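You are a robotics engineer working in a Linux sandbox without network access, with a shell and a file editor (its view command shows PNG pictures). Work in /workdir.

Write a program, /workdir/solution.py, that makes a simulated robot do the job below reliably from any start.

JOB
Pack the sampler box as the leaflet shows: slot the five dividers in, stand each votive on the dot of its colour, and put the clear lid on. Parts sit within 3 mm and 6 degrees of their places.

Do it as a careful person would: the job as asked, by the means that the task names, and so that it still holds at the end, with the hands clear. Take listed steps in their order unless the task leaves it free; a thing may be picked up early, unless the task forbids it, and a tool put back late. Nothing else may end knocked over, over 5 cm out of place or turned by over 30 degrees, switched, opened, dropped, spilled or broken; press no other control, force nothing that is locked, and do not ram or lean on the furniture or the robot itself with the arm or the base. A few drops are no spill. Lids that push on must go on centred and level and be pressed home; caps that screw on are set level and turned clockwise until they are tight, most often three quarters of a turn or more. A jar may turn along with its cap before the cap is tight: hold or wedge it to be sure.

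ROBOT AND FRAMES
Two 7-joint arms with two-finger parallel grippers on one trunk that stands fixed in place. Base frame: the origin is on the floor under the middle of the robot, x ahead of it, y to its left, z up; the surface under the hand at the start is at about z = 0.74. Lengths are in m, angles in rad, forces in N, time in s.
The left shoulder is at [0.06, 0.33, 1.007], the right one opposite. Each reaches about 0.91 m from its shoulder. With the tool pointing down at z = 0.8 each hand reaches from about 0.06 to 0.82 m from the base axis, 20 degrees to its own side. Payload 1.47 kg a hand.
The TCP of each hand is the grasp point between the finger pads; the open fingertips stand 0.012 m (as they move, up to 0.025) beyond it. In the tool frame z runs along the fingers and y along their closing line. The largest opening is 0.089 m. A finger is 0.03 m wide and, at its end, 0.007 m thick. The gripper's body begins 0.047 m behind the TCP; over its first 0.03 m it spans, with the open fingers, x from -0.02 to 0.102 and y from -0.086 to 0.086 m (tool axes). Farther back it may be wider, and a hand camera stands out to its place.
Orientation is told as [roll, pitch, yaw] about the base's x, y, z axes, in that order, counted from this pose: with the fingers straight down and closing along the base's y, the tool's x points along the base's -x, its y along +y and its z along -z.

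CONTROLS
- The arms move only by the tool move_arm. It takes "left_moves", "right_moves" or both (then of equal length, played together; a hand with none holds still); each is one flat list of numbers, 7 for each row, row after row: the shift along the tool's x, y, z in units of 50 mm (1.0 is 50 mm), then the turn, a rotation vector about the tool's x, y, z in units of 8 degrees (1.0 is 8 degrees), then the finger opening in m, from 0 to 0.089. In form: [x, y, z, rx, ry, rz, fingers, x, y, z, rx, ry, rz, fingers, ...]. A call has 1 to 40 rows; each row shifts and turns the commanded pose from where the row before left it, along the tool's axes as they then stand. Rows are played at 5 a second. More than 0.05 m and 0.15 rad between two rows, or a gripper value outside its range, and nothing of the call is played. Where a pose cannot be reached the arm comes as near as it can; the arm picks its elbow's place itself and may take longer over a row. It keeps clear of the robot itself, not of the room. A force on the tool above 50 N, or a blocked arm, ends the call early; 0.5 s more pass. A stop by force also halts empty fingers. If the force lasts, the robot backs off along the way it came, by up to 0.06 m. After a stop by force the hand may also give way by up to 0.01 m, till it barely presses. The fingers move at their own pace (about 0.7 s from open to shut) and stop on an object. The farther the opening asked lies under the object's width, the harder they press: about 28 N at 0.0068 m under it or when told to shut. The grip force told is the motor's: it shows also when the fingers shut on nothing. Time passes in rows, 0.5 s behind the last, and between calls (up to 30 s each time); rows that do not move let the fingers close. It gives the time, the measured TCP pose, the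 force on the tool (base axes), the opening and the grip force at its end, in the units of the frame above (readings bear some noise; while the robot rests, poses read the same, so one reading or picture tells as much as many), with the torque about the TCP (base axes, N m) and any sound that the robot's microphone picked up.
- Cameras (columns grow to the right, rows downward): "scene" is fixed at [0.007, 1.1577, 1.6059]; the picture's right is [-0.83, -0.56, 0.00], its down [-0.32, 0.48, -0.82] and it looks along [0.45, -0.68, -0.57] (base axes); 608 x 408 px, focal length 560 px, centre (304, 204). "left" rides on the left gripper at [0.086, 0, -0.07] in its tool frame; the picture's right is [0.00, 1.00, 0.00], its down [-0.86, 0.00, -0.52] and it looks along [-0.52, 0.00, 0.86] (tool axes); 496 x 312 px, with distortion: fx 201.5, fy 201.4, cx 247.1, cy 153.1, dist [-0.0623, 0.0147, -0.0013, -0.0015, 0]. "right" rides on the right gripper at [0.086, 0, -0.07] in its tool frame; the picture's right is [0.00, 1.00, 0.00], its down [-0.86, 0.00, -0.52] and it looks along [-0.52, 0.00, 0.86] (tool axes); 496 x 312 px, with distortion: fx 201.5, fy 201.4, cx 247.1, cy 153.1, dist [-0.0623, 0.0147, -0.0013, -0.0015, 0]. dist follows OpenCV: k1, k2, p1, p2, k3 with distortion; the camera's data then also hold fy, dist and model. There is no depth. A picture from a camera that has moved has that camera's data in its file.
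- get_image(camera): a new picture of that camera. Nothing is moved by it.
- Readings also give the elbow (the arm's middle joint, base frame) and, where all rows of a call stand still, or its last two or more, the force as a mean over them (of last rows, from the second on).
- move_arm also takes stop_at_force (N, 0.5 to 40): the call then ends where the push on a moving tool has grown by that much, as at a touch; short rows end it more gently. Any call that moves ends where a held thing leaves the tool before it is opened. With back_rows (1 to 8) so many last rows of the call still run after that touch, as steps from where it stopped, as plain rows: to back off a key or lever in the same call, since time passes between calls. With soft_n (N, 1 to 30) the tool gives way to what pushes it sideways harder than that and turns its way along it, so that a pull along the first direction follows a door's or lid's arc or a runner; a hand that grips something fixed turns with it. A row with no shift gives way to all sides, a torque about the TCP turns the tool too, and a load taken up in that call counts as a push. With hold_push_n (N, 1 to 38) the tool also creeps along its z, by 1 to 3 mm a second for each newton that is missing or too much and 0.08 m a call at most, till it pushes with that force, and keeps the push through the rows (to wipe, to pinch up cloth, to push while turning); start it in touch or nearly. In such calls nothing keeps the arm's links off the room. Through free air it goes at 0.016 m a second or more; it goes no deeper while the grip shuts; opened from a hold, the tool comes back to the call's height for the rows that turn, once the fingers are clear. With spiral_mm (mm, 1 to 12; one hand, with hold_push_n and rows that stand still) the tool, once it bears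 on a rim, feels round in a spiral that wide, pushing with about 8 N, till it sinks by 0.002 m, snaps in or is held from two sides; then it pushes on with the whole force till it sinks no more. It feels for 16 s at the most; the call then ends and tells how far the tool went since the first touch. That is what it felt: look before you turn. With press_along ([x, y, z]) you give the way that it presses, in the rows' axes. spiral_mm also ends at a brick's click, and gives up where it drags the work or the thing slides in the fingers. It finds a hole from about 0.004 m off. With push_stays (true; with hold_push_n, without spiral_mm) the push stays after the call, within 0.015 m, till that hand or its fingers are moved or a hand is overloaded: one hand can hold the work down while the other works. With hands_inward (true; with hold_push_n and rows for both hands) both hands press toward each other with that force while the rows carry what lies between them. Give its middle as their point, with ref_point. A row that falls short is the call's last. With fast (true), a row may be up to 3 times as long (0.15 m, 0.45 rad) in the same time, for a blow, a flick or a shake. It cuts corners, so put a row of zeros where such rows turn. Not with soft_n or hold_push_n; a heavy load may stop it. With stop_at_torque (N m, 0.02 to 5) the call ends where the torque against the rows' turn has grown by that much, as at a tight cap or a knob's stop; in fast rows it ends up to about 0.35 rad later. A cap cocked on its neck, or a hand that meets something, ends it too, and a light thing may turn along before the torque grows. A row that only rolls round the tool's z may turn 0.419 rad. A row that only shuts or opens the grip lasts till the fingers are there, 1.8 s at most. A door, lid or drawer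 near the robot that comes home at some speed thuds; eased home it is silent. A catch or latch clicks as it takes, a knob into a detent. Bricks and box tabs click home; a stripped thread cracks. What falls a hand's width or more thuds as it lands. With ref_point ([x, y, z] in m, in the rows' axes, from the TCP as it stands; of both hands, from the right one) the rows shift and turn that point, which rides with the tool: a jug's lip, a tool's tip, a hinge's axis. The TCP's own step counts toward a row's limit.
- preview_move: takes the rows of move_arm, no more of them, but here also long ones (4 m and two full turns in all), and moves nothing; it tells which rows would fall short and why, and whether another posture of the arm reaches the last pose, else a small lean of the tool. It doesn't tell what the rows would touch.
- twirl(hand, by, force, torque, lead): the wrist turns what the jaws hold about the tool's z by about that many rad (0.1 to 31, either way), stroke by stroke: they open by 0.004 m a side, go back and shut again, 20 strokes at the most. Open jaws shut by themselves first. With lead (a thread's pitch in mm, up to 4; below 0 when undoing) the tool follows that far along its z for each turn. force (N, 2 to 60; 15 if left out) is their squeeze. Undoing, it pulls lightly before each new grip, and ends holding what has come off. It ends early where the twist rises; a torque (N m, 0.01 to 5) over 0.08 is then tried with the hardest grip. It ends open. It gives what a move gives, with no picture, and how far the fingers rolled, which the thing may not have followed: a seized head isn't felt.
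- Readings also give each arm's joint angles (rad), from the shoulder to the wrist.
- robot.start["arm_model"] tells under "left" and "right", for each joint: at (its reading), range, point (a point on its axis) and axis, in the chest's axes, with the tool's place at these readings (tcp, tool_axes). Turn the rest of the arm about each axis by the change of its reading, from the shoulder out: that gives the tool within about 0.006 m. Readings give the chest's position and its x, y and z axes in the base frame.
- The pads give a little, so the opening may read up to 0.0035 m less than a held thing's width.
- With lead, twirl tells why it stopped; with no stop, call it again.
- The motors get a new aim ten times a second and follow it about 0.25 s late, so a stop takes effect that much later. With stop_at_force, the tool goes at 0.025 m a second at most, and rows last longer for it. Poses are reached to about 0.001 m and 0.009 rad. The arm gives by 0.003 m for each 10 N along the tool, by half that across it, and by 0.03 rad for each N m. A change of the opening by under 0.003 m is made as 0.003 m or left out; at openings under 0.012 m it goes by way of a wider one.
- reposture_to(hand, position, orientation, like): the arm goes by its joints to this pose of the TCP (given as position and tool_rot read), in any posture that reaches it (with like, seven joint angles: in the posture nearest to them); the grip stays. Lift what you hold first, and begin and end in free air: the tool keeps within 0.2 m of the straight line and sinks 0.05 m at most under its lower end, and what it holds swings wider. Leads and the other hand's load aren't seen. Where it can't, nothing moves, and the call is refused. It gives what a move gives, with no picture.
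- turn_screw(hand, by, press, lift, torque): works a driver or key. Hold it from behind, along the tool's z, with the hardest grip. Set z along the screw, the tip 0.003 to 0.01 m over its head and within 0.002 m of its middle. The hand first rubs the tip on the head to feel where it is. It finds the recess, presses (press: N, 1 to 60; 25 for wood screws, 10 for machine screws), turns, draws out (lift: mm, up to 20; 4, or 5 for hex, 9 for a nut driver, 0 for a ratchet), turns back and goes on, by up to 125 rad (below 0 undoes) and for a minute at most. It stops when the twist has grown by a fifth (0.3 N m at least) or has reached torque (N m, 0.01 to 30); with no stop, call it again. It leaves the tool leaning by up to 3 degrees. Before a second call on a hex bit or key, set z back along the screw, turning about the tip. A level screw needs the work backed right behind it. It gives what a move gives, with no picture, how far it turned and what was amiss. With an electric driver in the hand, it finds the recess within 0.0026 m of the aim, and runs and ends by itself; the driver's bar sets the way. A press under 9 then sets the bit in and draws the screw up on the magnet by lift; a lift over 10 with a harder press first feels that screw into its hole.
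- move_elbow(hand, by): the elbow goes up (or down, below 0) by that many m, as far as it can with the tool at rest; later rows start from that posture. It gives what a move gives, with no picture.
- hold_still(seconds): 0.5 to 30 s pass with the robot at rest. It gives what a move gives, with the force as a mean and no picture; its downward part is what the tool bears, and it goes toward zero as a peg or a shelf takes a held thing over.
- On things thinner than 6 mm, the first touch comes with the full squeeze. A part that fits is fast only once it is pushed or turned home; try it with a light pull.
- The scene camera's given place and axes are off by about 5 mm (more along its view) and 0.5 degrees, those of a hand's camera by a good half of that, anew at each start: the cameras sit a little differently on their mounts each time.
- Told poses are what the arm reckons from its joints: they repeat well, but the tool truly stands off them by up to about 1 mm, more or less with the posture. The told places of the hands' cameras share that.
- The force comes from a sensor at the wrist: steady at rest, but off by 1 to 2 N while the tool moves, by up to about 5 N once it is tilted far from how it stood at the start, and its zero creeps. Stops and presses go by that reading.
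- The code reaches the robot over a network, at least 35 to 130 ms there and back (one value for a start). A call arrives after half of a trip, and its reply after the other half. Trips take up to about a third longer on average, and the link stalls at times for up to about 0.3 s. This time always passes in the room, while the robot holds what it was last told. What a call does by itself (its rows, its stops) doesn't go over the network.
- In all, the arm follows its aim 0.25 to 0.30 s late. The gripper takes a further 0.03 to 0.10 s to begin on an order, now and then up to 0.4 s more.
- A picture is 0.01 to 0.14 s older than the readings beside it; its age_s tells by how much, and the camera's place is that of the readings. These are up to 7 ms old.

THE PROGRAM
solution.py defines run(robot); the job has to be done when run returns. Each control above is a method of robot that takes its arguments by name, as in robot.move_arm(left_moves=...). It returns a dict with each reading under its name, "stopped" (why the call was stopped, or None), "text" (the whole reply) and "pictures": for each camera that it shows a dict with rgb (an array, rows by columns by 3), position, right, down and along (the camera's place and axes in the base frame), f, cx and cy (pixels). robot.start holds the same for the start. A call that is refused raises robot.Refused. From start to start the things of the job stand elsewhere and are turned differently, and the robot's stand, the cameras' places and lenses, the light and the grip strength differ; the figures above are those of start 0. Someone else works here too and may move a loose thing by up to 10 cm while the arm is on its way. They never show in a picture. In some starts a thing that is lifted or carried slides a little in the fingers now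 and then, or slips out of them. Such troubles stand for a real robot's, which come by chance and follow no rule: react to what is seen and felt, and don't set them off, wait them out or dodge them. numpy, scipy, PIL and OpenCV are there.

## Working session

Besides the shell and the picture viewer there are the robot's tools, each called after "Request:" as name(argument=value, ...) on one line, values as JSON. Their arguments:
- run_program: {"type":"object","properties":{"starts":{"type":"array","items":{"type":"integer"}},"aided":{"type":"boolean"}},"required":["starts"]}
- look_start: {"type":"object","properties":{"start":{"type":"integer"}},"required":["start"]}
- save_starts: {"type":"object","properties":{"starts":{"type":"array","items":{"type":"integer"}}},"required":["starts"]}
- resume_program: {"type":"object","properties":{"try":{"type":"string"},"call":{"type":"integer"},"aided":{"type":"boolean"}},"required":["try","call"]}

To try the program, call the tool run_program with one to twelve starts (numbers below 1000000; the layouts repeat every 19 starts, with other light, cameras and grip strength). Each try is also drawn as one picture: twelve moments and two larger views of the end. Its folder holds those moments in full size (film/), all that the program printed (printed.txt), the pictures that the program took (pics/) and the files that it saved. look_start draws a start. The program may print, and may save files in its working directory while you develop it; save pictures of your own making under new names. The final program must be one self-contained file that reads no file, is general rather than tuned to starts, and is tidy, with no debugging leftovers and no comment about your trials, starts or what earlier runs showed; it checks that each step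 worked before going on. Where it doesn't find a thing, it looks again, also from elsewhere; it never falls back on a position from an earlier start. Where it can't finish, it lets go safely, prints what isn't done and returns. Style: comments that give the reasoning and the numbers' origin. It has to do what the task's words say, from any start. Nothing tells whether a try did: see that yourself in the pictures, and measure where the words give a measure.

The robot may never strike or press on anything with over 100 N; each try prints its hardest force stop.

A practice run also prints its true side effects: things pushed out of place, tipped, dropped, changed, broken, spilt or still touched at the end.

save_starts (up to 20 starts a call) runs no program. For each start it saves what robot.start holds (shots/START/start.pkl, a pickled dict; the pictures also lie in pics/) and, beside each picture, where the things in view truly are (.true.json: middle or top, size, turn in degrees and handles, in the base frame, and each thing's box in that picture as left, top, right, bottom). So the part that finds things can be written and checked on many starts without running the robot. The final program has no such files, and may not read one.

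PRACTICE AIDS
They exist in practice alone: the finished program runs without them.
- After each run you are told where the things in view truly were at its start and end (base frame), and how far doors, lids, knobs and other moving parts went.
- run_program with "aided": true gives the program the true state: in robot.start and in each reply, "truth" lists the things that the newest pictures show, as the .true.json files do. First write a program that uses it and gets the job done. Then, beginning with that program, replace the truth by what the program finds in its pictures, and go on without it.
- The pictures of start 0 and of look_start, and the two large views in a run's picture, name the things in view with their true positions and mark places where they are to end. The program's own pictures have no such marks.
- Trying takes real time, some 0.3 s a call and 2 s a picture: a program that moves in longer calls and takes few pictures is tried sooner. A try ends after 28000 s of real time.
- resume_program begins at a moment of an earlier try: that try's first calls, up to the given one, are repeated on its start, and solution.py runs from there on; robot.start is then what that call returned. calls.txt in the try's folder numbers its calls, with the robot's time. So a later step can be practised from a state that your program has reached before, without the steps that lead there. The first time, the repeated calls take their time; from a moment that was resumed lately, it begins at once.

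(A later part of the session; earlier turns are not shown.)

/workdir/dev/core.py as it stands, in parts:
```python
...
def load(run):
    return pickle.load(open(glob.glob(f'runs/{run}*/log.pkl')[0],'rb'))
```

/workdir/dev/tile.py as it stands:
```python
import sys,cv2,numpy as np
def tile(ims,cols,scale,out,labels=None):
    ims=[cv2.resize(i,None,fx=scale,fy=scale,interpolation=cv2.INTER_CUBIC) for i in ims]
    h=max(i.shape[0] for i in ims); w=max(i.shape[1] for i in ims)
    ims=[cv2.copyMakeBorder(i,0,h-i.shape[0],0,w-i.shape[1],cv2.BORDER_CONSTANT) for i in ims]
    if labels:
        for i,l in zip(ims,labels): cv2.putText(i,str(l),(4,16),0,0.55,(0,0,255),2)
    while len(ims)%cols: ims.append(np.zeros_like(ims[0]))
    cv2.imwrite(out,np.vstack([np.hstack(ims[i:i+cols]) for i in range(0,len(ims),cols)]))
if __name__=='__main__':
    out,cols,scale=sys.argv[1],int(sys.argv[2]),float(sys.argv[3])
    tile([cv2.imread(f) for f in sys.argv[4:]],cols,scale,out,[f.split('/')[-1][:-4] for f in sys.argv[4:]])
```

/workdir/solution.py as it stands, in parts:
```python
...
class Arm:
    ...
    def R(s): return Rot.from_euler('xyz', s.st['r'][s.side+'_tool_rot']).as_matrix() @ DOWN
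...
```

```bash
cd /workdir; python3 - <<'EOF'
import sys; sys.path.insert(0,'dev')
from core import *
for side in ['left','right']:
  o=[]
  for s in range(19):
    d=pickle.load(open(f'shots/{s}/start.pkl','rb')); m=d['arm_model'][side]; v=View(d['pictures'][side])
    C=np.array(d['chest axes']).T; R=C@np.array(m['tool_axes']).T; p=np.array(d['chest position'])+C@m['tcp']
    R2=Rot.from_euler('xyz', d[side+'_tool_rot']).as_matrix()@np.diag([-1.,1,-1]); p2=d[side+'_position']
    o.append(np.r_[R.T@(v.c-p)*1e3,np.degrees(Rot.from_matrix(R.T@v.R).as_euler('zyx')),R2.T@(v.c-p2)*1e3,np.degrees(Rot.from_matrix(R2.T@v.R).as_euler('zyx')),v.K])
  np.set_printoptions(suppress=True,linewidth=200); print(np.round(np.mean(o,0),2)); print(np.round(np.std(o,0),2))
for s in [14,17,18]:
    d=pickle.load(open(f'shots/{s}/start.pkl','rb')); print(s,d['left_joint angles'],d['right_joint angles'],d['right_elbow'])
EOF
mkdir -p dev/parts; cat > dev/parts/10_head.py <<'EOF'
"""Pack the votive sampler: five dividers, twelve votives, the clear lid.

Everything is found with the two hand cameras. A rough place comes from colours or
bright lines; a model of the thing's edges is then fitted to the pictures. Before a
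part is set in, one picture shows both the part in the fingers and the box, so that
the errors of the arm and of the camera's mount cancel. Every step is looked at
afterwards, and the next step is chosen from what is seen.

Lengths are in m and angles in rad, in the base frame unless a comment says otherwise.
"""
import itertools

import cv2
import numpy as np
from scipy import ndimage
from scipy.spatial.transform import Rotation

# ---------------------------------------------------------------- the things' sizes
# All of these were measured in rectified close-up pictures of the parts.
TABLE = 0.74                      # given with the task
BOARD = TABLE + 0.008             # top of the two boards that the parts come on
FLOOR = TABLE + 0.006             # the box's floor, which bears the dots
LEDGE = TABLE + 0.022             # the step round the box on which the lid rests
RIM = TABLE + 0.0345              # top of the box's walls
BASE_HALF = np.array([0.116, 0.090])       # half length and width below the ledge
RIM_HALF = np.array([0.1117, 0.0855])      # and above it
PITCH = 0.052                     # from dot to dot, and from groove to groove
DOT_RADIUS = 0.014
# The leaflet's rows, in its order. The pattern is the same after half a turn.
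PATTERN = (("blue", "green", "yellow", "red"),
           ("purple", "white", "white", "purple"),
           ("red", "yellow", "green", "blue"))
CELLS = [(np.array([(i - 1.5) * PITCH, (j - 1) * PITCH]), colour)
         for j, row in enumerate(PATTERN) for i, colour in enumerate(row)]
LONG, SHORT = 0.214, 0.162        # the dividers' lengths
DIVIDER_THICK, DIVIDER_HIGH = 0.003, 0.028
# Middle, direction and length of each divider in the box. The long ones are notched
# from above and the short ones from below, so the long ones go in first.
SLOTS = ([(np.array([0.0, y]), 0.0, LONG) for y in (-PITCH / 2, PITCH / 2)]
         + [(np.array([x, 0.0]), np.pi / 2, SHORT) for x in (-PITCH, 0.0, PITCH)])
VOTIVE_RADIUS, VOTIVE_HIGH = 0.019, 0.050

UP = np.array([0.0, 0.0, 1.0])
TOOL_DOWN = np.diag([-1.0, 1.0, -1.0])     # the tool's axes at roll = pitch = yaw = 0


class Trouble(Exception):
    """A step did not go as planned; the caller looks again and tries anew."""


# ------------------------------------------------------------------------ geometry
def unit(v):
    return v / np.maximum(np.linalg.norm(v, axis=-1, keepdims=True), 1e-12)


def wrap(angle, period=2 * np.pi):
    return (angle + period / 2) % period - period / 2


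def turn(vector):
    return cv2.Rodrigues(np.array(vector, float))[0]


def turn_z(angle):
    return turn([0.0, 0.0, angle])


def turn_between(a, b):
    """The shortest turn that takes the unit vector a to b."""
    across = np.cross(a, b)
    return turn(unit(across) * np.arctan2(np.linalg.norm(across), a @ b))


def heading(angle):
    return np.array([np.cos(angle), np.sin(angle), 0.0])


class Pose:
    """A place p and axes R (as columns). pose @ pose chains, pose @ points maps."""

    def __init__(self, p=(0.0, 0.0, 0.0), R=np.eye(3)):
        self.p, self.R = np.array(p, float), np.array(R, float)

    def __matmul__(self, other):
        if isinstance(other, Pose):
            return Pose(self.p + self.R @ other.p, self.R @ other.R)
        return np.asarray(other, float) @ self.R.T + self.p

    def inverse(self):
        return Pose(-self.R.T @ self.p, self.R.T)

    def shifted(self, by):
        return Pose(self.p + by, self.R)

    def at_height(self, z):
        return Pose([self.p[0], self.p[1], z], self.R)

    def nudged(self, step):
        """Shifted by step[:3] and turned by step[3:], both along its own axes."""
        return self @ Pose(step[:3], turn(step[3:]))

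    def step_to(self, other):
        between = self.inverse() @ other
        return np.r_[between.p, Rotation.from_matrix(between.R).as_rotvec()]

    @property
    def yaw(self):
        return np.arctan2(self.R[1, 0], self.R[0, 0])


def flat_pose(x, y, yaw, z=0.0):
    return Pose([x, y, z], turn_z(yaw))


def line_points(a, b, count):
    """Points spread along a line, clear of its ends."""
    share = (np.arange(count)[:, None] + 0.5) / count
    return np.asarray(a, float) * (1 - share) + np.asarray(b, float) * share


def ring(count):
    angle = np.arange(count) * 2 * np.pi / count
    return np.c_[np.cos(angle), np.sin(angle), np.zeros(count)]


def block_corners(low, high):
    return np.array(list(itertools.product(*zip(low, high))))


# --------------------------------------------------------------------- the gripper
WIDE_OPEN = 0.089


def tip_reach(opening):
    """How far the fingertips stand beyond the TCP (felt on the table at these openings)."""
    return np.interp(opening, [0.0, 0.02, 0.036, 0.046, 0.06, 0.089],
                     [0.0245, 0.0256, 0.0248, 0.0237, 0.0211, 0.0125])


def finger_blocks(opening):
    """Blocks (low and high corner, tool axes) round the fingers and their links."""
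    half, tip = opening / 2, tip_reach(opening)
    one_side = [([-0.015, half, tip - 0.017], [0.015, half + 0.007, tip]),
                ([-0.015, half, tip - 0.040], [0.015, half + 0.013, tip - 0.017]),
                ([-0.019, half, tip - 0.056], [0.019, half + 0.024, tip - 0.036]),
                ([-0.019, half, tip - 0.080], [0.019, half + 0.042, tip - 0.052])]
    other_side = [([lo[0], -hi[1], lo[2]], [hi[0], -lo[1], hi[2]]) for lo, hi in one_side]
    return np.array(one_side + other_side)


# The body's first 30 mm as the task gives them, with the camera's bar split off, then
# the housing and the wrist as the scene camera shows them, taken generously.
BODY_BLOCKS = np.array([([-0.020, -0.086, -0.080], [0.020, 0.086, -0.047]),
                        ([0.0, -0.020, -0.110], [0.104, 0.020, -0.047]),
                        ([-0.040, -0.060, -0.170], [0.060, 0.060, -0.075]),
                        ([-0.075, -0.050, -0.300], [0.050, 0.050, -0.115])])


EOF
cat > dev/parts/20_view.py <<'EOF'
# ------------------------------------------------------------------------ pictures
# Hue (degrees) and least saturation of each paint once the table is made grey. The
# pale boards reach hue 43 at saturation 0.47, and a blue wall reaches saturation 0.3.
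PAINTS = {"red": (-18, 10, 0.45), "yellow": (41, 70, 0.50), "green": (72, 160, 0.28),
          "blue": (200, 238, 0.38), "purple": (250, 315, 0.24)}
COLOURS = list(PAINTS) + ["white"]


def camera_pose(picture):
    axes = np.array([picture["right"], picture["down"], picture["along"]], float).T
    return Pose(picture["position"], Rotation.from_matrix(axes).as_matrix())


class View:
    """One picture of a hand camera, with what is needed to measure in it."""

    def __init__(self, picture, tool, mount, opening, tint):
        self.rgb = np.asarray(picture["rgb"], np.float32)
        self.tool, self.camera = tool, tool @ mount
        self.focal = np.array([picture["f"], picture.get("fy", picture["f"])])
        self.centre = np.array([picture["cx"], picture["cy"]])
        self.dist = np.array(picture.get("dist", np.zeros(5)), float)
        self.size = np.array(self.rgb.shape[1::-1])
        self.clear = self.clear_of_gripper(opening)
        self.balanced = cv2.GaussianBlur(self.rgb, (0, 0), 0.8) / np.float32(tint * 255)
        hue, self.saturation, self.value = cv2.split(
            cv2.cvtColor(self.balanced, cv2.COLOR_RGB2HSV))
        self.hue = (hue + 40) % 360 - 40
        self.masks = self.colour_masks()

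    def clear_of_gripper(self, opening):
        hidden = np.zeros(self.rgb.shape[:2], np.uint8)
        for low, high in finger_blocks(opening):
            corners = self.project(self.tool @ block_corners(low, high))
            cv2.fillConvexPoly(hidden, cv2.convexHull(corners.astype(np.int32)), 1)
        hidden[-20:] = 1          # the housing shows along the lower edge
        return 1 - cv2.dilate(hidden, np.ones((7, 7), np.uint8)).astype(np.float32)

    def colour_masks(self):
        hue, saturation, value = self.hue, self.saturation, self.value
        masks = {name: (hue > low) & (hue < high) & (saturation > least) & (value > 0.2)
                 for name, (low, high, least) in PAINTS.items()}
        # White wax takes on some tan from the boards, so this mask is wide and holds
        # the table as well: white things are told by their edges and their brightness.
        masks["white"] = (saturation < 0.24) & (value > 0.4)
        masks["brown"] = (hue > 6) & (hue < 31) & (saturation > 0.2)
        masks["brass"] = (hue > 33) & (hue < 60) & (saturation > 0.56)
        return {name: mask.astype(np.float32) for name, mask in masks.items()}

    def distortion(self, x, y):
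        k1, k2, p1, p2, k3 = self.dist
        r2 = x * x + y * y
        return (1 + r2 * (k1 + r2 * (k2 + r2 * k3)),
                2 * p1 * x * y + p2 * (r2 + 2 * x * x), p1 * (r2 + 2 * y * y) + 2 * p2 * x * y)

    def project(self, points):
        q = (np.asarray(points, float) - self.camera.p) @ self.camera.R
        depth = np.maximum(q[..., 2], 1e-3)
        x, y = np.clip(q[..., 0] / depth, -2, 2), np.clip(q[..., 1] / depth, -2, 2)
        gain, dx, dy = self.distortion(x, y)
        return np.stack([x * gain + dx, y * gain + dy], -1) * self.focal + self.centre

    def rays(self, pixels):
        seen = (np.asarray(pixels, float) - self.centre) / self.focal
        x, y = seen[..., 0], seen[..., 1]
        for _ in range(8):
            gain, dx, dy = self.distortion(x, y)
            x, y = (seen[..., 0] - dx) / gain, (seen[..., 1] - dy) / gain
        return unit(np.stack([x, y, np.ones_like(x)], -1) @ self.camera.R.T)

    def on_level(self, pixels, z):
        rays = self.rays(pixels)
        return self.camera.p + rays * ((z - self.camera.p[2]) / np.minimum(rays[..., 2:], -1e-3))

    def sample(self, image, pixels, how=cv2.INTER_LINEAR):
        """The image at these pixels (an array of any shape); 0 outside of it."""
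        pixels = np.asarray(pixels, np.float32)
        flat = pixels.reshape(-1, pixels.shape[-2], 2)
        values = cv2.remap(image, flat, None, how, borderMode=cv2.BORDER_CONSTANT)
        return values.reshape(pixels.shape[:-1] + image.shape[2:])

    def sees(self, pixels):
        inside = np.all((pixels > 3) & (pixels < self.size - 4), axis=-1)
        return inside & (self.sample(self.clear, pixels) > 0.99)


class Chart:
    """A level grid over part of the table, onto which pictures are rectified."""

    def __init__(self, low, high, step):
        self.low, self.step = np.array(low[:2], float), step
        self.xy = np.stack(np.meshgrid(np.arange(low[0], high[0], step),
                                       np.arange(low[1], high[1], step), indexing="ij"), -1)

    def points(self, z):
        return np.dstack([self.xy, np.full(self.xy.shape[:2], z)])

    def shifted(self, image, by):
        """The image's value at each grid point plus by."""
        move = np.float32([[1, 0, by[1] / self.step], [0, 1, by[0] / self.step]])
        return cv2.warpAffine(image, move, image.shape[1::-1],
                              flags=cv2.INTER_LINEAR | cv2.WARP_INVERSE_MAP)


# -------------------------------------------------------------------- edge fitting
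class Edges:
    """Points on a model's edges, the edges' directions, and a way out of the thing.

    inside names the mask that must hold just within the edge; with brighter, the
    inside must be the lighter side; shown leaves out points that are hidden.
    """

    def __init__(self, points, along, outward, inside=None, brighter=False, shown=True):
        self.points = np.asarray(points, float)
        self.along = np.broadcast_to(along, self.points.shape)
        self.outward = np.broadcast_to(outward, self.points.shape)
        self.inside, self.brighter, self.shown = inside, brighter, shown


def find_edges(view, edges, reach):
    """Search across each model point, up to reach pixels, for the strongest edge.

    Gives the pixels found, the normals, which points are in view and which were found.
    """
    pixels = view.project(edges.points)
    normal = unit(view.project(edges.points + 1e-4 * edges.along) - pixels)[:, ::-1] * [1, -1]
    outward = view.project(edges.points + 1e-4 * edges.outward) - pixels
    normal *= np.where(np.sum(normal * outward, 1) < 0, -1, 1)[:, None]
    step, pad = 0.25, 8
    offsets = np.arange(-round(reach / step) - pad, round(reach / step) + pad + 1) * step
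    across = pixels[:, None] + offsets[:, None] * normal[:, None]
    slope = ndimage.gaussian_filter1d(view.sample(view.rgb, across, cv2.INTER_CUBIC),
                                      0.7 / step, axis=1, order=1) / step
    # Blue tells white card from tan wood best.
    strength = -1.5 * slope[..., 2] if edges.brighter else np.linalg.norm(slope, axis=2)
    peak = (strength >= np.roll(strength, 1, 1)) & (strength > np.roll(strength, -1, 1))
    peak &= np.abs(offsets) <= reach
    if edges.inside:
        within = view.sample(view.masks[edges.inside], across - 2.5 * normal[:, None])
        peak &= within > 0.4
    # Of two edges the nearer wins, unless the other is much the stronger.
    merit = np.where(peak, np.minimum(strength, 40) / (1 + (offsets / reach) ** 2), 0)
    best = np.clip(merit.argmax(1), 1, len(offsets) - 2)
    before, top, after = (strength[np.arange(len(best)), best + k] for k in (-1, 0, 1))
    fine = np.clip(0.5 * (before - after) / np.minimum(before - 2 * top + after, -1e-6), -1, 1)
    found = pixels + (offsets[best] + fine * step)[:, None] * normal
    in_view = view.sees(pixels) & edges.shown
    # Picture grain gives slopes of up to 3 grey levels a pixel.
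    return found, normal, in_view, in_view & (merit.max(1) > 0) & (top > 4) & view.sees(found)


class Fit:
    """Fit the numbers x of model(x, view), a list of Edges, to some views.

    spread tells how far each number may lie from its first guess. Afterwards support
    is the share of the visible model points that lie on an edge, count their number,
    and doubt the standard error of each number.
    """

    def __init__(self, views, model, guess, spread, reaches=(6, 4, 2.5, 2)):
        guess, spread = np.array(guess, float), np.array(spread, float)
        self.x = guess.copy()
        for reach in reaches:
            matches = [[np.concatenate(part) for part in
                        zip(*(find_edges(view, edges, reach) for edges in model(self.x, view)))]
                       for view in views]

            def misfit(x):
                parts = []
                for view, (found, normal, _, good) in zip(views, matches):
                    points = np.concatenate([edges.points for edges in model(x, view)])
                    parts.append(np.sum((view.project(points) - found) * normal, 1)[good])
                return np.concatenate(parts)

            error = misfit(self.x)
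            slopes = np.stack([(misfit(self.x + step) - error) / 1e-5
                               for step in 1e-5 * np.eye(len(guess))], 1)
            change = np.zeros(len(guess))
            for width in np.geomspace(reach, 0.2 * reach, 6):
                # Cauchy weights; an edge is good to about a third of a pixel.
                weight = 9 / (1 + ((error + slopes @ change) / width) ** 2) ** 2
                normal_matrix = slopes.T @ (slopes * weight[:, None]) + np.diag(spread ** -2)
                change = np.linalg.solve(normal_matrix, (guess - self.x) / spread ** 2
                                         - slopes.T @ (weight * error))
            self.x = self.x + change
        self.count = int(np.sum(np.abs(misfit(self.x)) < 0.8))
        self.support = self.count / max(sum(match[2].sum() for match in matches), 1)
        self.doubt = np.sqrt(np.diag(np.linalg.inv(normal_matrix)))


EOF
cat > dev/parts/30_box.py <<'EOF'
# ------------------------------------------------------------------ seeing the box
def cell_point(box, index, z):
    return box @ np.r_[CELLS[index][0], z]


def slot_pose(box, index):
    """Where a divider belongs: the middle of its top edge, with x along it."""
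    middle, angle, _ = SLOTS[index]
    return box @ flat_pose(*middle, angle, FLOOR + DIVIDER_HIGH)


def box_edges(box, view, filled=()):
    """The rims of the free dots and the box's outline as this view sees it."""
    circle = ring(20) @ box.R.T
    edges = [Edges(cell_point(box, index, FLOOR) + DOT_RADIUS * circle,
                   np.cross(UP, circle), circle, colour)
             for index, (_, colour) in enumerate(CELLS) if index not in filled]
    eye = box.inverse() @ view.camera.p
    for axis, sign in itertools.product((0, 1), (-1, 1)):
        out, along = sign * np.eye(3)[axis], np.eye(3)[1 - axis]
        # Of the rim, the ledge and the foot, the outermost in the picture is the outline.
        half, z = max([(RIM_HALF, RIM), (BASE_HALF, LEDGE), (BASE_HALF, TABLE)],
                      key=lambda edge: (edge[0][axis] - eye @ out) / (eye[2] - edge[1]))
        middle, span = out * half[axis] + z * UP, along * (half[1 - axis] - 0.008)
        edges.append(Edges(box @ line_points(middle - span, middle + span, 24),
                           box.R @ along, box.R @ out, "brown"))
    return edges


def fit_box(views, box, filled=()):
    fit = Fit(views, lambda x, view: box_edges(flat_pose(*x), view, filled),
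              [*box.p[:2], box.yaw], [0.01, 0.01, 0.1])
    return flat_pose(*fit.x), fit


def search_box(view, filled=()):
    """The box's rough pose by its colour pattern (dots, or the tops of votives), or None."""
    chart = Chart([0.25, -0.45], [0.9, 0.45], 0.004)
    layers = {}
    for z in (FLOOR, FLOOR + VOTIVE_HIGH):
        pixels = view.project(chart.points(z))
        for colour in PAINTS:
            layers[colour, z] = cv2.blur(view.sample(view.masks[colour] * view.clear, pixels), (4, 4))
    brown = view.sample(view.masks["brown"], view.project(chart.points(RIM)))
    rim = block_corners([-0.05, -0.082], [0.05, 0.082]).tolist() + [[-0.108, 0], [0.108, 0]]
    best, box = 6.5, None         # of 10 coloured cells and 2 for the brown walls
    for yaw in np.arange(0, 2 * np.pi if filled else np.pi, np.radians(3)):
        axes = turn_z(yaw)[:2, :2]
        score = sum(chart.shifted(layers[colour, FLOOR + VOTIVE_HIGH * (index in filled)], axes @ xy)
                    for index, (xy, colour) in enumerate(CELLS) if colour != "white")
        score += sum(chart.shifted(brown, axes @ xy) for xy in rim) / 3
        if score.max() > best:
            best = score.max()
            box = flat_pose(*chart.xy[np.unravel_index(score.argmax(), score.shape)], yaw)
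    return box


def fit_mount(views, mount, box):
    """The camera's true place on the hand, from views of the empty box from several sides."""
    def model(x, view):
        view.camera = view.tool @ mount.nudged(x[3:])
        return box_edges(flat_pose(*x[:3]), view)

    # The task puts the mount's error at about 3 mm and 0.3 degrees.
    fit = Fit(views, model, [*box.p[:2], box.yaw, 0, 0, 0, 0, 0, 0],
              [0.01, 0.01, 0.1] + [0.003] * 3 + [0.005] * 3, (7, 5, 3, 2, 2))
    return mount.nudged(fit.x[3:]), flat_pose(*fit.x[:3]), fit


# ------------------------------------------------------------- seeing the dividers
NOTCH = 0.0056                    # width of a notch's or a groove's funnel at its mouth


def divider_edges(pose, length):
    """The edges of a divider's bright top face; pose is its middle, x along, z up."""
    cuts = [-PITCH, 0.0, PITCH] if length == LONG else []
    stops = [-length / 2] + [c + side * NOTCH / 2 for c in cuts for side in (-1, 1)] + [length / 2]
    points, along, outward = [], [], []
    x_axis, y_axis = np.eye(3)[:2]
    for start, end in zip(stops[::2], stops[1::2]):
        for side in (-1, 1):
            y = side * DIVIDER_THICK / 2
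            count = int((end - start) / 0.004)
            points += list(line_points([start + 0.002, y, 0], [end - 0.002, y, 0], count))
            along += [x_axis] * count
            outward += [side * y_axis] * count
            x = end if side > 0 else start
            points += list(line_points([x, -0.0007, 0], [x, 0.0007, 0], 4))
            along += [y_axis] * 4
            outward += [side * x_axis] * 4
    return [Edges(pose @ points, along @ pose.R.T, outward @ pose.R.T, brighter=True)]


def fit_divider(views, pose, length, spread, reaches=(4, 3, 2, 2)):
    fit = Fit(views, lambda x, view: divider_edges(pose.nudged(x), length),
              np.zeros(6), spread, reaches)
    return pose.nudged(fit.x), fit


def card_ridge(view, points, across):
    """How much whiter (0 to 1) the points are than the ground 4 mm to either side."""
    pixels = [view.project(points + side * 0.004 * across) for side in (0, -1, 1)]
    middle, left, right = (np.log(view.sample(view.balanced[..., 2].copy(), p) + 0.05) for p in pixels)
    pale = view.sample(view.saturation, pixels[0]) < 0.27
    return np.clip((middle - np.maximum(left, right)) / 0.15, 0, 1) * pale * view.sees(pixels[0])


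def search_dividers(view, near, z=BOARD + DIVIDER_HIGH):
    """Rough (pose, length) of the standing dividers whose top edge at height z is in view."""
    step, found = 0.0015, []
    a, b = np.meshgrid(*[np.arange(-0.24, 0.24, step)] * 2, indexing="ij")
    grid = np.dstack([a, b, np.zeros_like(a)])
    for yaw in np.arange(0, np.pi, np.radians(1.5)):
        frame = flat_pose(near[0], near[1], yaw, z)
        ridge = card_ridge(view, frame @ grid, frame.R[:, 1]).astype(np.float32)
        ridge = ndimage.maximum_filter1d(ridge, 2, axis=1)
        total = ndimage.uniform_filter1d(ridge, round(SHORT / step), axis=0, mode="constant")
        peaks = (total > 0.6) & (total == ndimage.maximum_filter(total, (61, 9)))
        found += [(total[i, j], frame @ Pose(grid[i, j] - [0, step / 2, 0])) for i, j in np.argwhere(peaks)]
    dividers = []
    for _, pose in sorted(found, key=lambda item: -item[0]):
        if any(np.all(np.abs(other.inverse() @ pose.p)[:2] < [0.12, 0.012]) for other, _ in dividers):
            continue
        # Lay both lengths along the line: the right one covers the ridge and no more.
        pose, _ = fit_divider([view], pose, SHORT, [1e-6, 0.002, 1e-6, 1e-6, 1e-6, 0.02], (2, 2))
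        run = np.arange(-0.16, 0.16, 0.001)
        ridge = card_ridge(view, pose @ np.outer(run, [1, 0, 0]), pose.R[:, 1]) - 0.4
        cover = {length: np.convolve(ridge, np.ones(round(length / 0.001)), "same") for length in (SHORT, LONG)}
        length = max(cover, key=lambda key: cover[key].max())
        dividers.append((pose @ Pose([run[cover[length].argmax()], 0, 0]), length))
    return dividers


EOF
cat > dev/parts/50_arm.py <<'EOF'
# -------------------------------------------------------------------------- motion
# From the arm's model: the wrist's middle lies 0.247 m behind the TCP and 0.076 m to
# the side, and at most 0.649 m from the shoulder. The last 15 mm are left unused,
# since an arm that is almost straight is slow and coarse.
WRIST_BACK, WRIST_SIDE, ARM_SPAN = 0.247, 0.076, 0.634
# The last joint ends at 3.05 rad, and beyond 2.45 rad the arm swings its elbow out
# to spare it, which could bring the forearm to the wall beside the table.
MOST_TWIST = 2.45
CARRY_HEIGHT = TABLE + 0.135      # of the TCP: a held votive then clears the others' wicks


class Arm:
    """One arm with its camera.

    The tool's orientation is planned as a lean from the vertical and a twist about
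    it. Twist 0 has the camera on the side away from the shoulder, which is the middle
    of the last joint's range; paths never twist through the half turn.
    """

    def __init__(self, robot, side, tint):
        self.robot, self.side, self.tint = robot, side, tint
        start = robot.start
        model = start["arm_model"][side]
        chest = Pose(start["chest position"], np.array(start["chest axes"]).T)
        self.shoulder = chest @ model["point"][0]
        self.last_joint_sense = -np.sign(np.dot(model["axis"][6], model["tool_axes"][2]))
        self.reading = start
        self.aim = self.pose          # the commanded pose, from which rows count
        self.opening = WIDE_OPEN
        self.told_mount = self.pose.inverse() @ camera_pose(start["pictures"][side])
        self.mount = self.told_mount

    @property
    def pose(self):
        turned = Rotation.from_euler("xyz", self.reading[self.side + "_tool_rot"])
        return Pose(self.reading[self.side + "_position"], turned.as_matrix() @ TOOL_DOWN)

    @property
    def width(self):
        return self.reading[self.side + "_grip_width"]

    def bearing(self, point):
        return np.arctan2(point[1] - self.shoulder[1], point[0] - self.shoulder[0])

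    def posed(self, point, twist=0.0, lean=0.0):
        """The tool at a point with this twist, leaning away from the shoulder."""
        bearing = self.bearing(point)
        return Pose(point, turn(lean * heading(bearing - np.pi / 2))
                    @ turn_z(bearing + np.pi + twist) @ TOOL_DOWN)

    def twist_and_lean(self, pose):
        lean = turn_between(-UP, pose.R[:, 2])
        twist = wrap(Pose(R=lean.T @ pose.R).yaw - self.bearing(pose.p - WRIST_BACK * pose.R[:, 2]))
        return twist, Rotation.from_matrix(lean).as_rotvec()

    def stretch(self, pose):
        along = pose.R[:, 2]
        flange = pose.p - WRIST_BACK * along - self.shoulder
        return np.linalg.norm(flange - WRIST_SIDE * unit(flange - along * (flange @ along)))

    def reaches(self, pose):
        return (0.25 < self.stretch(pose) < ARM_SPAN
                and abs(self.twist_and_lean(pose)[0]) < MOST_TWIST)

    def path(self, start, goal, step, turn_step):
        """Poses along a straight line, with the twist kept within the last joint's range."""
        (twist0, lean0), (twist1, lean1) = self.twist_and_lean(start), self.twist_and_lean(goal)
        joint = self.last_joint_sense * self.reading[self.side + "_joint angles"][6]
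        if start is self.aim:
            twist0 = joint + wrap(twist0 - joint)
        yaw0, yaw1 = (Pose(R=turn(-lean) @ pose.R).yaw for pose, lean in ((start, lean0), (goal, lean1)))
        swing = twist1 - twist0 + wrap(yaw1 - yaw0 - twist1 + twist0)
        size = max(np.linalg.norm(goal.p - start.p) / step,
                   (abs(swing) + np.linalg.norm(lean1 - lean0)) / turn_step)
        # Starting and ending at half speed keeps the load from jerking in the fingers.
        pace = np.r_[0.5, np.ones(int(size)), 0.5] if size > 0.5 else np.ones(1)
        return [Pose(start.p + share * (goal.p - start.p),
                     turn(lean0 + share * (lean1 - lean0)) @ turn_z(yaw0 + share * swing)
                     @ turn_z(np.pi) @ TOOL_DOWN)
                for share in np.cumsum(pace) / pace.sum()]

    def play(self, poses, **options):
        """Send the poses as rows. Gives the reason if the call was stopped."""
        for first in range(0, len(poses), 40):
            rows = []
            for pose in poses[first:first + 40]:
                step = self.aim.step_to(pose)
                rows += [*step[:3] / 0.05, *step[3:] / np.radians(8), self.opening]
                self.aim = pose
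            self.reading = self.robot.move_arm(**{self.side + "_moves": [float(v) for v in rows]}, **options)
            miss = self.aim.step_to(self.pose)
            if (self.reading["stopped"] or np.linalg.norm(miss[:3]) > 0.004
                    or np.linalg.norm(miss[3:]) > 0.03):
                self.aim = self.pose  # as the robot itself does after a stop
                return self.reading["stopped"] or "fell short"
            # The pose is reached in steps of 1 mm, so only part of a miss is a true offset.
            self.aim = self.aim.nudged(0.3 * miss)
        return None

    def move(self, *goals, step=0.04, turn_step=0.14):
        """Go through free air by way of these poses and come to rest."""
        poses = [self.aim]
        for goal in goals:
            poses += self.path(poses[-1], goal, step, turn_step)
        stopped = self.play(poses[1:] + poses[-1:])
        if stopped:
            raise Trouble(f"the {self.side} arm: {stopped}")

    def travel(self, goal, height=CARRY_HEIGHT):
        """Up to a safe height, across, and down to the goal."""
        if np.linalg.norm((goal.p - self.aim.p)[:2]) < 0.01 and self.aim.R[:, 0] @ goal.R[:, 0] > 0.995:
            return self.move(goal)
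        self.move(*[pose.at_height(height) for pose in (self.aim, goal) if pose.p[2] < height - 0.002], goal)

    def feel(self, goal, force, step=0.005):
        """Go slowly toward the goal. True if something was met on the way."""
        stopped = self.play(self.path(self.aim, goal, step, 0.03), stop_at_force=force)
        if stopped and "as was asked" not in stopped:
            raise Trouble(f"the {self.side} arm: {stopped}")
        return bool(stopped)

    def grip(self, opening):
        self.opening = opening
        self.play([self.aim] * 2)
        return self.width

    def look(self):
        picture = self.robot.get_image(camera=self.side)["pictures"][self.side]
        tool = camera_pose(picture) @ self.told_mount.inverse()
        return View(picture, tool, self.mount, self.width, self.tint)

    def viewpoint(self, target, distance, twist, lean=0.0, slant=0.35):
        """A pose that shows the target, slant rad from the tool's z toward the fingers.

        The fingers hide what lies beyond 0.65 rad. The tool leans more if it has to.
        """
        for extra in np.arange(0, 0.9, 0.05):
            axes = self.posed(target, twist, lean + extra).R
            ray = axes @ [-np.sin(slant), 0, np.cos(slant)]
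            pose = Pose(target - distance * ray - axes @ self.mount.p, axes)
            if pose.p[2] < CARRY_HEIGHT:
                pose = pose.shifted(ray * (CARRY_HEIGHT - pose.p[2]) / ray[2])
            if self.reaches(pose):
                return pose
        return None


def table_tint(picture):
    """The camera's colour cast, from the grey table, which fills much of the picture."""
    pixels = np.asarray(picture["rgb"], float)[:200].reshape(-1, 3)
    brightest, darkest = pixels.max(1), pixels.min(1)
    grey = np.median(pixels[(darkest > 0.75 * brightest) & (brightest > 90) & (brightest < 245)], axis=0)
    return grey / grey.mean()


EOF
cat > dev/dbg.py <<'EOF'


# ---- DEBUG
import pickle as _pk, time as _time
_LOG=[]
_look=Arm.look
def _dlook(self):
    v=_look(self)
    import inspect
    tag='/'.join(f.function for f in inspect.stack()[1:4])
    _LOG.append(dict(tag=tag,side=self.side,rgb=v.rgb.astype(np.uint8),tool=(v.tool.p,v.tool.R),mount=(self.mount.p,self.mount.R),width=self.width,tint=self.tint,t=self.reading['time_s'],truth=self.reading.get('truth')))
    print('  [pic %d %s %s t=%.0f]'%(len(_LOG)-1,self.side,tag,self.reading['time_s']))
    return v
Arm.look=_dlook
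_play=Arm.play
def _dplay(self,poses,**o):
    s=_play(self,poses,**o); r=self.reading
    m=poses[-1].step_to(self.pose)
    print('  mv %s n=%d t=%.1f p=%s miss=%s %s F=%s w=%.4f q=%s %s %s'%(self.side[0],len(poses),r['time_s'],np.round(self.pose.p*1e3,1).tolist(),np.round(m[:3]*1e3,1).tolist(),np.round(np.degrees(m[3:]),1).tolist(),r[self.side+'_force'],self.width,np.round(r[self.side+'_joint angles'],1).tolist(),(s or '')[:110],[l for l in r['text'].split('\n') if 'sound' in l or 'heard' in l] or ''))
    return s
Arm.play=_dplay
def P(pose): return '(%.1f %.1f %.1f | %.2f %.2f %.2f)'%(*pose.p*1e3,*np.degrees(Rotation.from_matrix(pose.R).as_euler('xyz')))
def F(fit): return 'sup %.2f n %d doubt %s'%(fit.support,fit.count,np.round(fit.doubt*1e3,2).tolist())
_run=run
def run(robot):
    t=_time.process_time()
    try: _run(robot)
    finally:
        _pk.dump(_LOG,open('log.pkl','wb')); print('cpu',_time.process_time()-t)
EOF
cat > dev/exp1.py <<'EOF'
def run(robot):
    L,A=[Arm(robot,s,table_tint(robot.start['pictures'][s])) for s in ('left','right')]
    L.move(L.posed([0.33,0.45,1.0],-1.5,0))
    A.move(A.viewpoint(np.array([0.58,-0.03,FLOOR]),0.33,0,0.3))
    views=[A.look()]; box=search_box(views[0]); print(P(box))
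    for tw,d in [(-1.9,0.24),(-0.7,0.2),(0.7,0.26),(2.2,0.22)]:
        A.move(A.viewpoint(box@[0,0,FLOOR],d,tw)); views.append(A.look())
    A.mount,box,fit=fit_mount(views,A.mount,box); print('mount',np.round(fit.x[3:]*1e3,2),P(box),F(fit))
    for v in views: b,f=fit_box([v],box); print(P(b),F(f))
    near=box.p+[0,-0.27,BOARD]
    A.move(A.viewpoint(near,0.28,np.pi/2)); v=A.look()
    divs=search_dividers(v,near)
    for p,l in divs: print(l,P(p))
    offs=[(0,0,0),(0.001,0,0),(0,0.001,0),(0,-0.0015,0),(0,0,0.015)]
    for k,(mid,ang,length) in enumerate(SLOTS):
        i=[i for i,d in enumerate(divs) if d[1]==length][0]; d,_=divs.pop(i)
        HOLD=Pose([0,0,tip_reach(0.003)-0.017],turn([np.pi,0,0]))
        def grasp_for(d):
            c=[d@Pose(R=turn_z(a))@HOLD.inverse() for a in (0,np.pi)]
            return min(c,key=lambda g:abs(A.twist_and_lean(g)[0]-0.3))
        g=grasp_for(d); A.opening=0.018
        A.travel(g.shifted([0,0,0.055])@Pose([0.02,0,0])); v=A.look()
        d,f=fit_divider([v],d,length,[0.003,0.003,1e-4,1e-6,1e-6,0.03]); print('rack',P(d),F(f))
        g=grasp_for(d); A.move(g.shifted([0,0,0.025])); print(A.feel(g,4)); print('w',A.grip(0.0))
        v=A.look(); h,f=fit_divider([v],v.tool@HOLD,length,[0.003,0.001,0.0005,1e-6,0.005,0.01]); print('held',P(v.tool.inverse()@h),F(f))
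        A.move(A.aim.shifted([0,0,0.02]),step=0.01)
        g=grasp_for(slot_pose(box,k)); A.travel(g.shifted([0,0,0.036]))
        for it in range(2):
            v=A.look(); box,f=fit_box([v],box); print('box',P(box),F(f))
            h,f=fit_divider([v],v.tool@HOLD,length,[0.003,0.001,0.0005,1e-6,0.005,0.01]); held=v.tool.inverse()@h; print('held',P(held),F(f))
            s=slot_pose(box,k)
            if s.R[:,0]@h.R[:,0]<0: s=s@Pose(R=turn_z(np.pi))
            print('rel',P(s.inverse()@h))
            g=s@flat_pose(*offs[k])@held.inverse()
            if it==0: A.move(g.shifted([0,0,0.033]))
        print('touch',A.feel(g.shifted([0,0,-0.003]),4,0.003), 'rel',P(s.inverse()@A.pose@held))
        A.look()
        A.grip(0.016); A.move(A.aim.shifted([0,0,0.07])); v=A.look()
        box,f=fit_box([v],box); print('box',P(box),F(f))
        d,f=fit_divider([v],slot_pose(box,k),length,[0.002,0.002,0.002,1e-6,0.02,0.02]); print('seat',P(slot_pose(box,k).inverse()@d),F(f))
    A.opening=0.089
    A.travel(A.viewpoint(box@[0,0,FLOOR],0.22,1.0)); A.look()
EOF
cat > dev/build.sh <<'EOF'
#!/bin/bash
# usage: build.sh [extra files...]  (parts + extras -> solution.py)
cd /workdir; cat dev/parts/*.py "$@" > solution.py; cat dev/parts/*.py > dev/lib.py; python3 -m py_compile solution.py
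EOF
chmod +x dev/build.sh; dev/build.sh dev/exp1.py dev/dbg.py
```

```text
[ 86.4    0.06 -69.72  89.98 -31.15  -0.02  86.44   0.05 -69.74  89.99 -31.14  -0.   201.5  201.4  247.1  153.1 ]
[0.44 0.44 0.15 0.05 0.05 0.06 0.45 0.46 0.13 0.06 0.07 0.07 0.   0.   0.   0.  ]
[ 86.21   0.19 -69.78  89.99 -31.15  -0.02  86.24   0.14 -69.79  89.99 -31.14  -0.01 201.5  201.4  247.1  153.1 ]
[0.29 0.32 0.15 0.05 0.06 0.06 0.33 0.34 0.14 0.07 0.06 0.08 0.   0.   0.   0.  ]
14 [1.37, -0.476, -0.974, 2.182, -0.414, 1.271, -2.557] [1.742, -0.59, -1.15, 2.077, -0.545, 1.363, -2.353] [0.1319, -0.465, 1.262]
17 [-0.763, -0.258, -0.054, 2.178, -0.016, 1.222, 2.332] [0.841, -0.323, -0.194, 2.066, -0.063, 1.391, -2.473] [0.038, -0.3701, 1.3009]
18 [1.382, -0.506, -0.991, 2.208, -0.438, 1.255, -2.541] [-0.66, -0.251, -0.056, 2.206, -0.016, 1.187, 2.435] [0.0409, -0.3189, 1.3041]
```

Request:
run_program(starts=[0], aided=true)

```text
start 0: the program crashed; ended at 36 s after 16 calls; force stops 0; side effects: sampler lid is still touched; picture: runs/007_start0/film.png
truly, at the start (base frame, m): sampler box middle [0.575, 0.094, 0.757], turned -83.0 degrees; long divider middle [0.619, -0.173, 0.762], turned -90.0 degrees; long divider middle [0.588, -0.173, 0.762], turned -90.0 degrees; short divider middle [0.557, -0.173, 0.762], turned -90.0 degrees; short divider middle [0.526, -0.173, 0.762], turned -90.0 degrees; short divider middle [0.495, -0.173, 0.762], turned -90.0 degrees; votive middle [0.577, 0.42, 0.773], turned -90.0 degrees; votive middle [0.644, 0.286, 0.773], turned -90.0 degrees; votive middle [0.51, 0.353, 0.773], turned -90.0 degrees; votive middle [0.644, 0.42, 0.773], turned -90.0 degrees; votive middle [0.742, 0.265, 0.773], turned -10.0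 degrees; votive middle [0.577, 0.353, 0.773], turned -90.0 degrees; votive middle [0.806, 0.451, 0.765], turned 96.0 degrees; votive middle [0.51, 0.286, 0.773], turned -90.0 degrees; votive middle [0.644, 0.353, 0.773], turned -90.0 degrees; votive middle [0.51, 0.42, 0.773], turned -90.0 degrees
truly, at the end (base frame, m): sampler box middle [0.575, 0.094, 0.757], turned -83.0 degrees; long divider middle [0.619, -0.173, 0.762], turned -90.0 degrees; long divider middle [0.588, -0.173, 0.762], turned -90.0 degrees; short divider middle [0.557, -0.173, 0.762], turned -90.0 degrees; short divider middle [0.526, -0.173, 0.762], turned -90.0 degrees; short divider middle [0.495, -0.173, 0.762], turned -90.0 degrees; votive middle [0.577, 0.42, 0.773], turned -90.0 degrees; votive middle [0.644, 0.286, 0.773], turned -90.0 degrees; votive middle [0.51, 0.353, 0.773], turned -90.0 degrees; votive middle [0.644, 0.42, 0.773], turned -90.0 degrees; votive middle [0.742, 0.265, 0.773], turned -10.0 degrees; votive middle [0.577, 0.353, 0.773], turned -90.0 degrees; votive middle [0.806, 0.451, 0.765], turned 96.0 degrees; votive middle [0.51, 0.286, 0.773], turned -90.0 degrees; votive middle [0.644, 0.353, 0.773], turned -90.0 degrees; votive middle [0.51, 0.42, 0.773], turned -90.0 degrees
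c 2 right run/run/<module> t=17]
  mv r n=12 t=19.7 p=[573.8, 100.9, 920.8] miss=[-0.0, -0.1, -0.6] [0.0, 0.1, -0.2] F=[-0.2, -0.1, -0.1] w=0.0888 q=[0.5, 0.8, 0.3, 1.0, -0.2, 1.3, -0.6]  
  [pic 3 right run/run/<module> t=20]
  mv r n=13 t=23.0 p=[583.8, 94.7, 882.9] miss=[0.6, -0.2, -0.2] [-0.1, 0.0, -0.2] F=[0.3, 0.0, 0.1] w=0.0888 q=[0.4, 0.9, 0.5, 1.1, -0.4, 1.3, -2.0]  
  [pic 4 right run/run/<module> t=23]
mount [ 0.71 -0.58 -1.99 -3.94  3.57  3.18] (574.4 95.0 0.0 | 0.00 0.00 96.53) sup 0.96 n 1551 doubt [0.02, 0.02, 0.7, 0.11, 0.13, 0.04, 0.53, 0.51, 0.57]
(574.4 95.0 0.0 | 0.00 0.00 96.53) sup 0.91 n 295 doubt [0.05, 0.05, 0.7]
(574.5 94.8 0.0 | 0.00 0.00 96.56) sup 0.97 n 308 doubt [0.03, 0.04, 0.5]
(574.4 95.0 0.0 | 0.00 0.00 96.51) sup 0.96 n 311 doubt [0.03, 0.03, 0.46]
(574.3 94.9 0.0 | 0.00 0.00 96.55) sup 0.98 n 320 doubt [0.04, 0.04, 0.57]
(574.5 95.1 0.0 | 0.00 0.00 96.53) sup 0.98 n 318 doubt [0.03, 0.03, 0.48]
  mv r n=10 t=26.9 p=[570.2, -167.3, 939.8] miss=[0.4, -0.5, -0.2] [-0.1, -0.1, 0.0] F=[-0.1, -0.3, -0.2] w=0.0888 q=[-0.0, 0.3, 0.4, 1.8, -0.1, 1.1, -1.5]  
  [pic 5 right run/run/<module> t=27]
0.162 (556.6 -172.0 776.0 | -0.00 -0.00 89.94)
0.162 (525.8 -172.0 776.0 | 0.00 -0.00 90.06)
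0.214 (618.3 -170.5 776.0 | -0.00 0.00 90.05)
0.162 (495.0 -170.0 776.0 | 0.00 0.00 90.04)
0.214 (587.5 -171.4 776.0 | -0.00 0.00 90.07)
  mv r n=7 t=34.9 p=[618.0, -150.5, 838.5] miss=[0.0, -0.3, 0.2] [0.0, 0.1, -0.1] F=[0.1, -0.3, 0.0] w=0.0175 q=[0.1, 0.5, 0.3, 1.7, -0.2, 0.9, -1.1]  
  [pic 6 right run/run/<module> t=35]
rack (619.2 -171.7 775.9 | -0.00 -0.00 90.00) sup 0.97 n 124 doubt [0.11, 0.04, 0.09, 0.0, 0.0, 0.57]
  mv r n=3 t=36.2 p=[621.4, -165.3, 818.1] miss=[6.4, 2.2, -9.5] [-1.1, 0.6, -0.6] F=[-2.8, 4.3, 13.5] w=0.0173 q=[0.0, 0.6, 0.3, 1.7, -0.2, 0.8, -1.2] fell short 
cpu 8.300751876
Traceback (most recent call last):
  File "solution.py", line 705, in run
    try: _run(robot)
         ~~~~^^^^^^^
  File "solution.py", line 660, in run
    g=grasp_for(d); A.move(g.shifted([0,0,0.025])); print(A.feel(g,4)); print('w',A.grip(0.0))
                    ~~~~~~^^^^^^^^^^^^^^^^^^^^^^^^
  File "solution.py", line 588, in move
    raise Trouble(f"the {self.side} arm: {stopped}")
<run_path>.Trouble: the right arm: fell short
```

```bash
cd /workdir; cat > dev/util.py <<'EOF'
import sys,glob,pickle,json; sys.path.insert(0,'/workdir/dev')
from lib import *
from tile import tile
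np.set_printoptions(suppress=True,linewidth=200,precision=4)
CAM=dict(f=201.5,fy=201.4,cx=247.1,cy=153.1,dist=[-0.0623,0.0147,-0.0013,-0.0015,0])
def rundir(run): return sorted(glob.glob(f'/workdir/runs/{run}*'))[0]
def load(run): return pickle.load(open(rundir(run)+'/log.pkl','rb'))
def mk(l,mount=None): return View(dict(CAM,rgb=l['rgb']),Pose(*l['tool']),Pose(*l['mount']) if mount is None else mount,l['width'],l['tint'])
def P(pose): return '(%.1f %.1f %.1f | %.2f %.2f %.2f)'%(*pose.p*1e3,*np.degrees(Rotation.from_matrix(pose.R).as_euler('xyz')))
def F(fit): return 'sup %.2f n %d doubt %s'%(fit.support,fit.count,np.round(fit.doubt*1e3,2).tolist())
def bgr(v,s=1): return cv2.resize(np.clip(v.rgb,0,255).astype(np.uint8)[...,::-1],None,fx=s,fy=s,interpolation=cv2.INTER_CUBIC)
def dots(im,v,pts,s,col=(0,0,255),r=1):
    for u in v.project(np.asarray(pts).reshape(-1,3)): cv2.circle(im,tuple(np.clip(np.round((u+.5)*s-.5),-999,9999).astype(int).tolist()),r,col,-1)
    return im
def ortho(v,frame,w,h,res):
    a,b=np.meshgrid((np.arange(int(w/res))+.5)*res-w/2,(np.arange(int(h/res))+.5)*res-h/2)
    return np.clip(v.sample(v.rgb,v.project(frame@np.dstack([a,-b,0*a])),cv2.INTER_CUBIC),0,255).astype(np.uint8)[...,::-1].copy()
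NOM=Pose([0.0863,0,-0.0698],Rotation.from_euler('zyx',[90,-31.15,0],degrees=True).as_matrix())
def old(l,m):
    cam=camera_pose(l['pic']); return View(l['pic'],cam@NOM.inverse(),NOM.nudged(m),0.089,np.ones(3))
EOF
python3 - <<'EOF'
import sys; sys.path.insert(0,'dev')
from util import *
m=np.array([0.71,-0.58,-1.99,-3.94,3.57,3.18])*1e-3
l4=load('004'); l5=load('005')
def tri(obs):
    A=np.zeros((3,3)); b=np.zeros(3)
    for v,uv in obs:
        d=v.rays(np.array(uv,float)); M=np.eye(3)-np.outer(d,d); A+=M; b+=M@v.camera.p
    return np.linalg.solve(A,b)
v29,v31,v34,v24=old(l4[11],m),old(l4[12],m),old(l4[13],m),old(l4[9],m)
print('knob top',tri([(v29,[492/2,(968-624)/2]),(v34,[506/2,(1598-1248)/2])]))
ims=[]
for v in [v29,v34,old(l5[12],m),mk(load('007')[6])]:
    g=np.log(cv2.GaussianBlur(v.rgb[...,2],(0,0),0.8)+10); hp=g-cv2.GaussianBlur(g,(0,0),5)
    ims.append(cv2.cvtColor(np.clip(128+hp*1500,0,255).astype(np.uint8),cv2.COLOR_GRAY2BGR))
ims[3]=bgr(v)
tile(ims,2,2,'v/a.png')
EOF
```

```text
knob top [ 0.728  -0.1722  0.8213]
```

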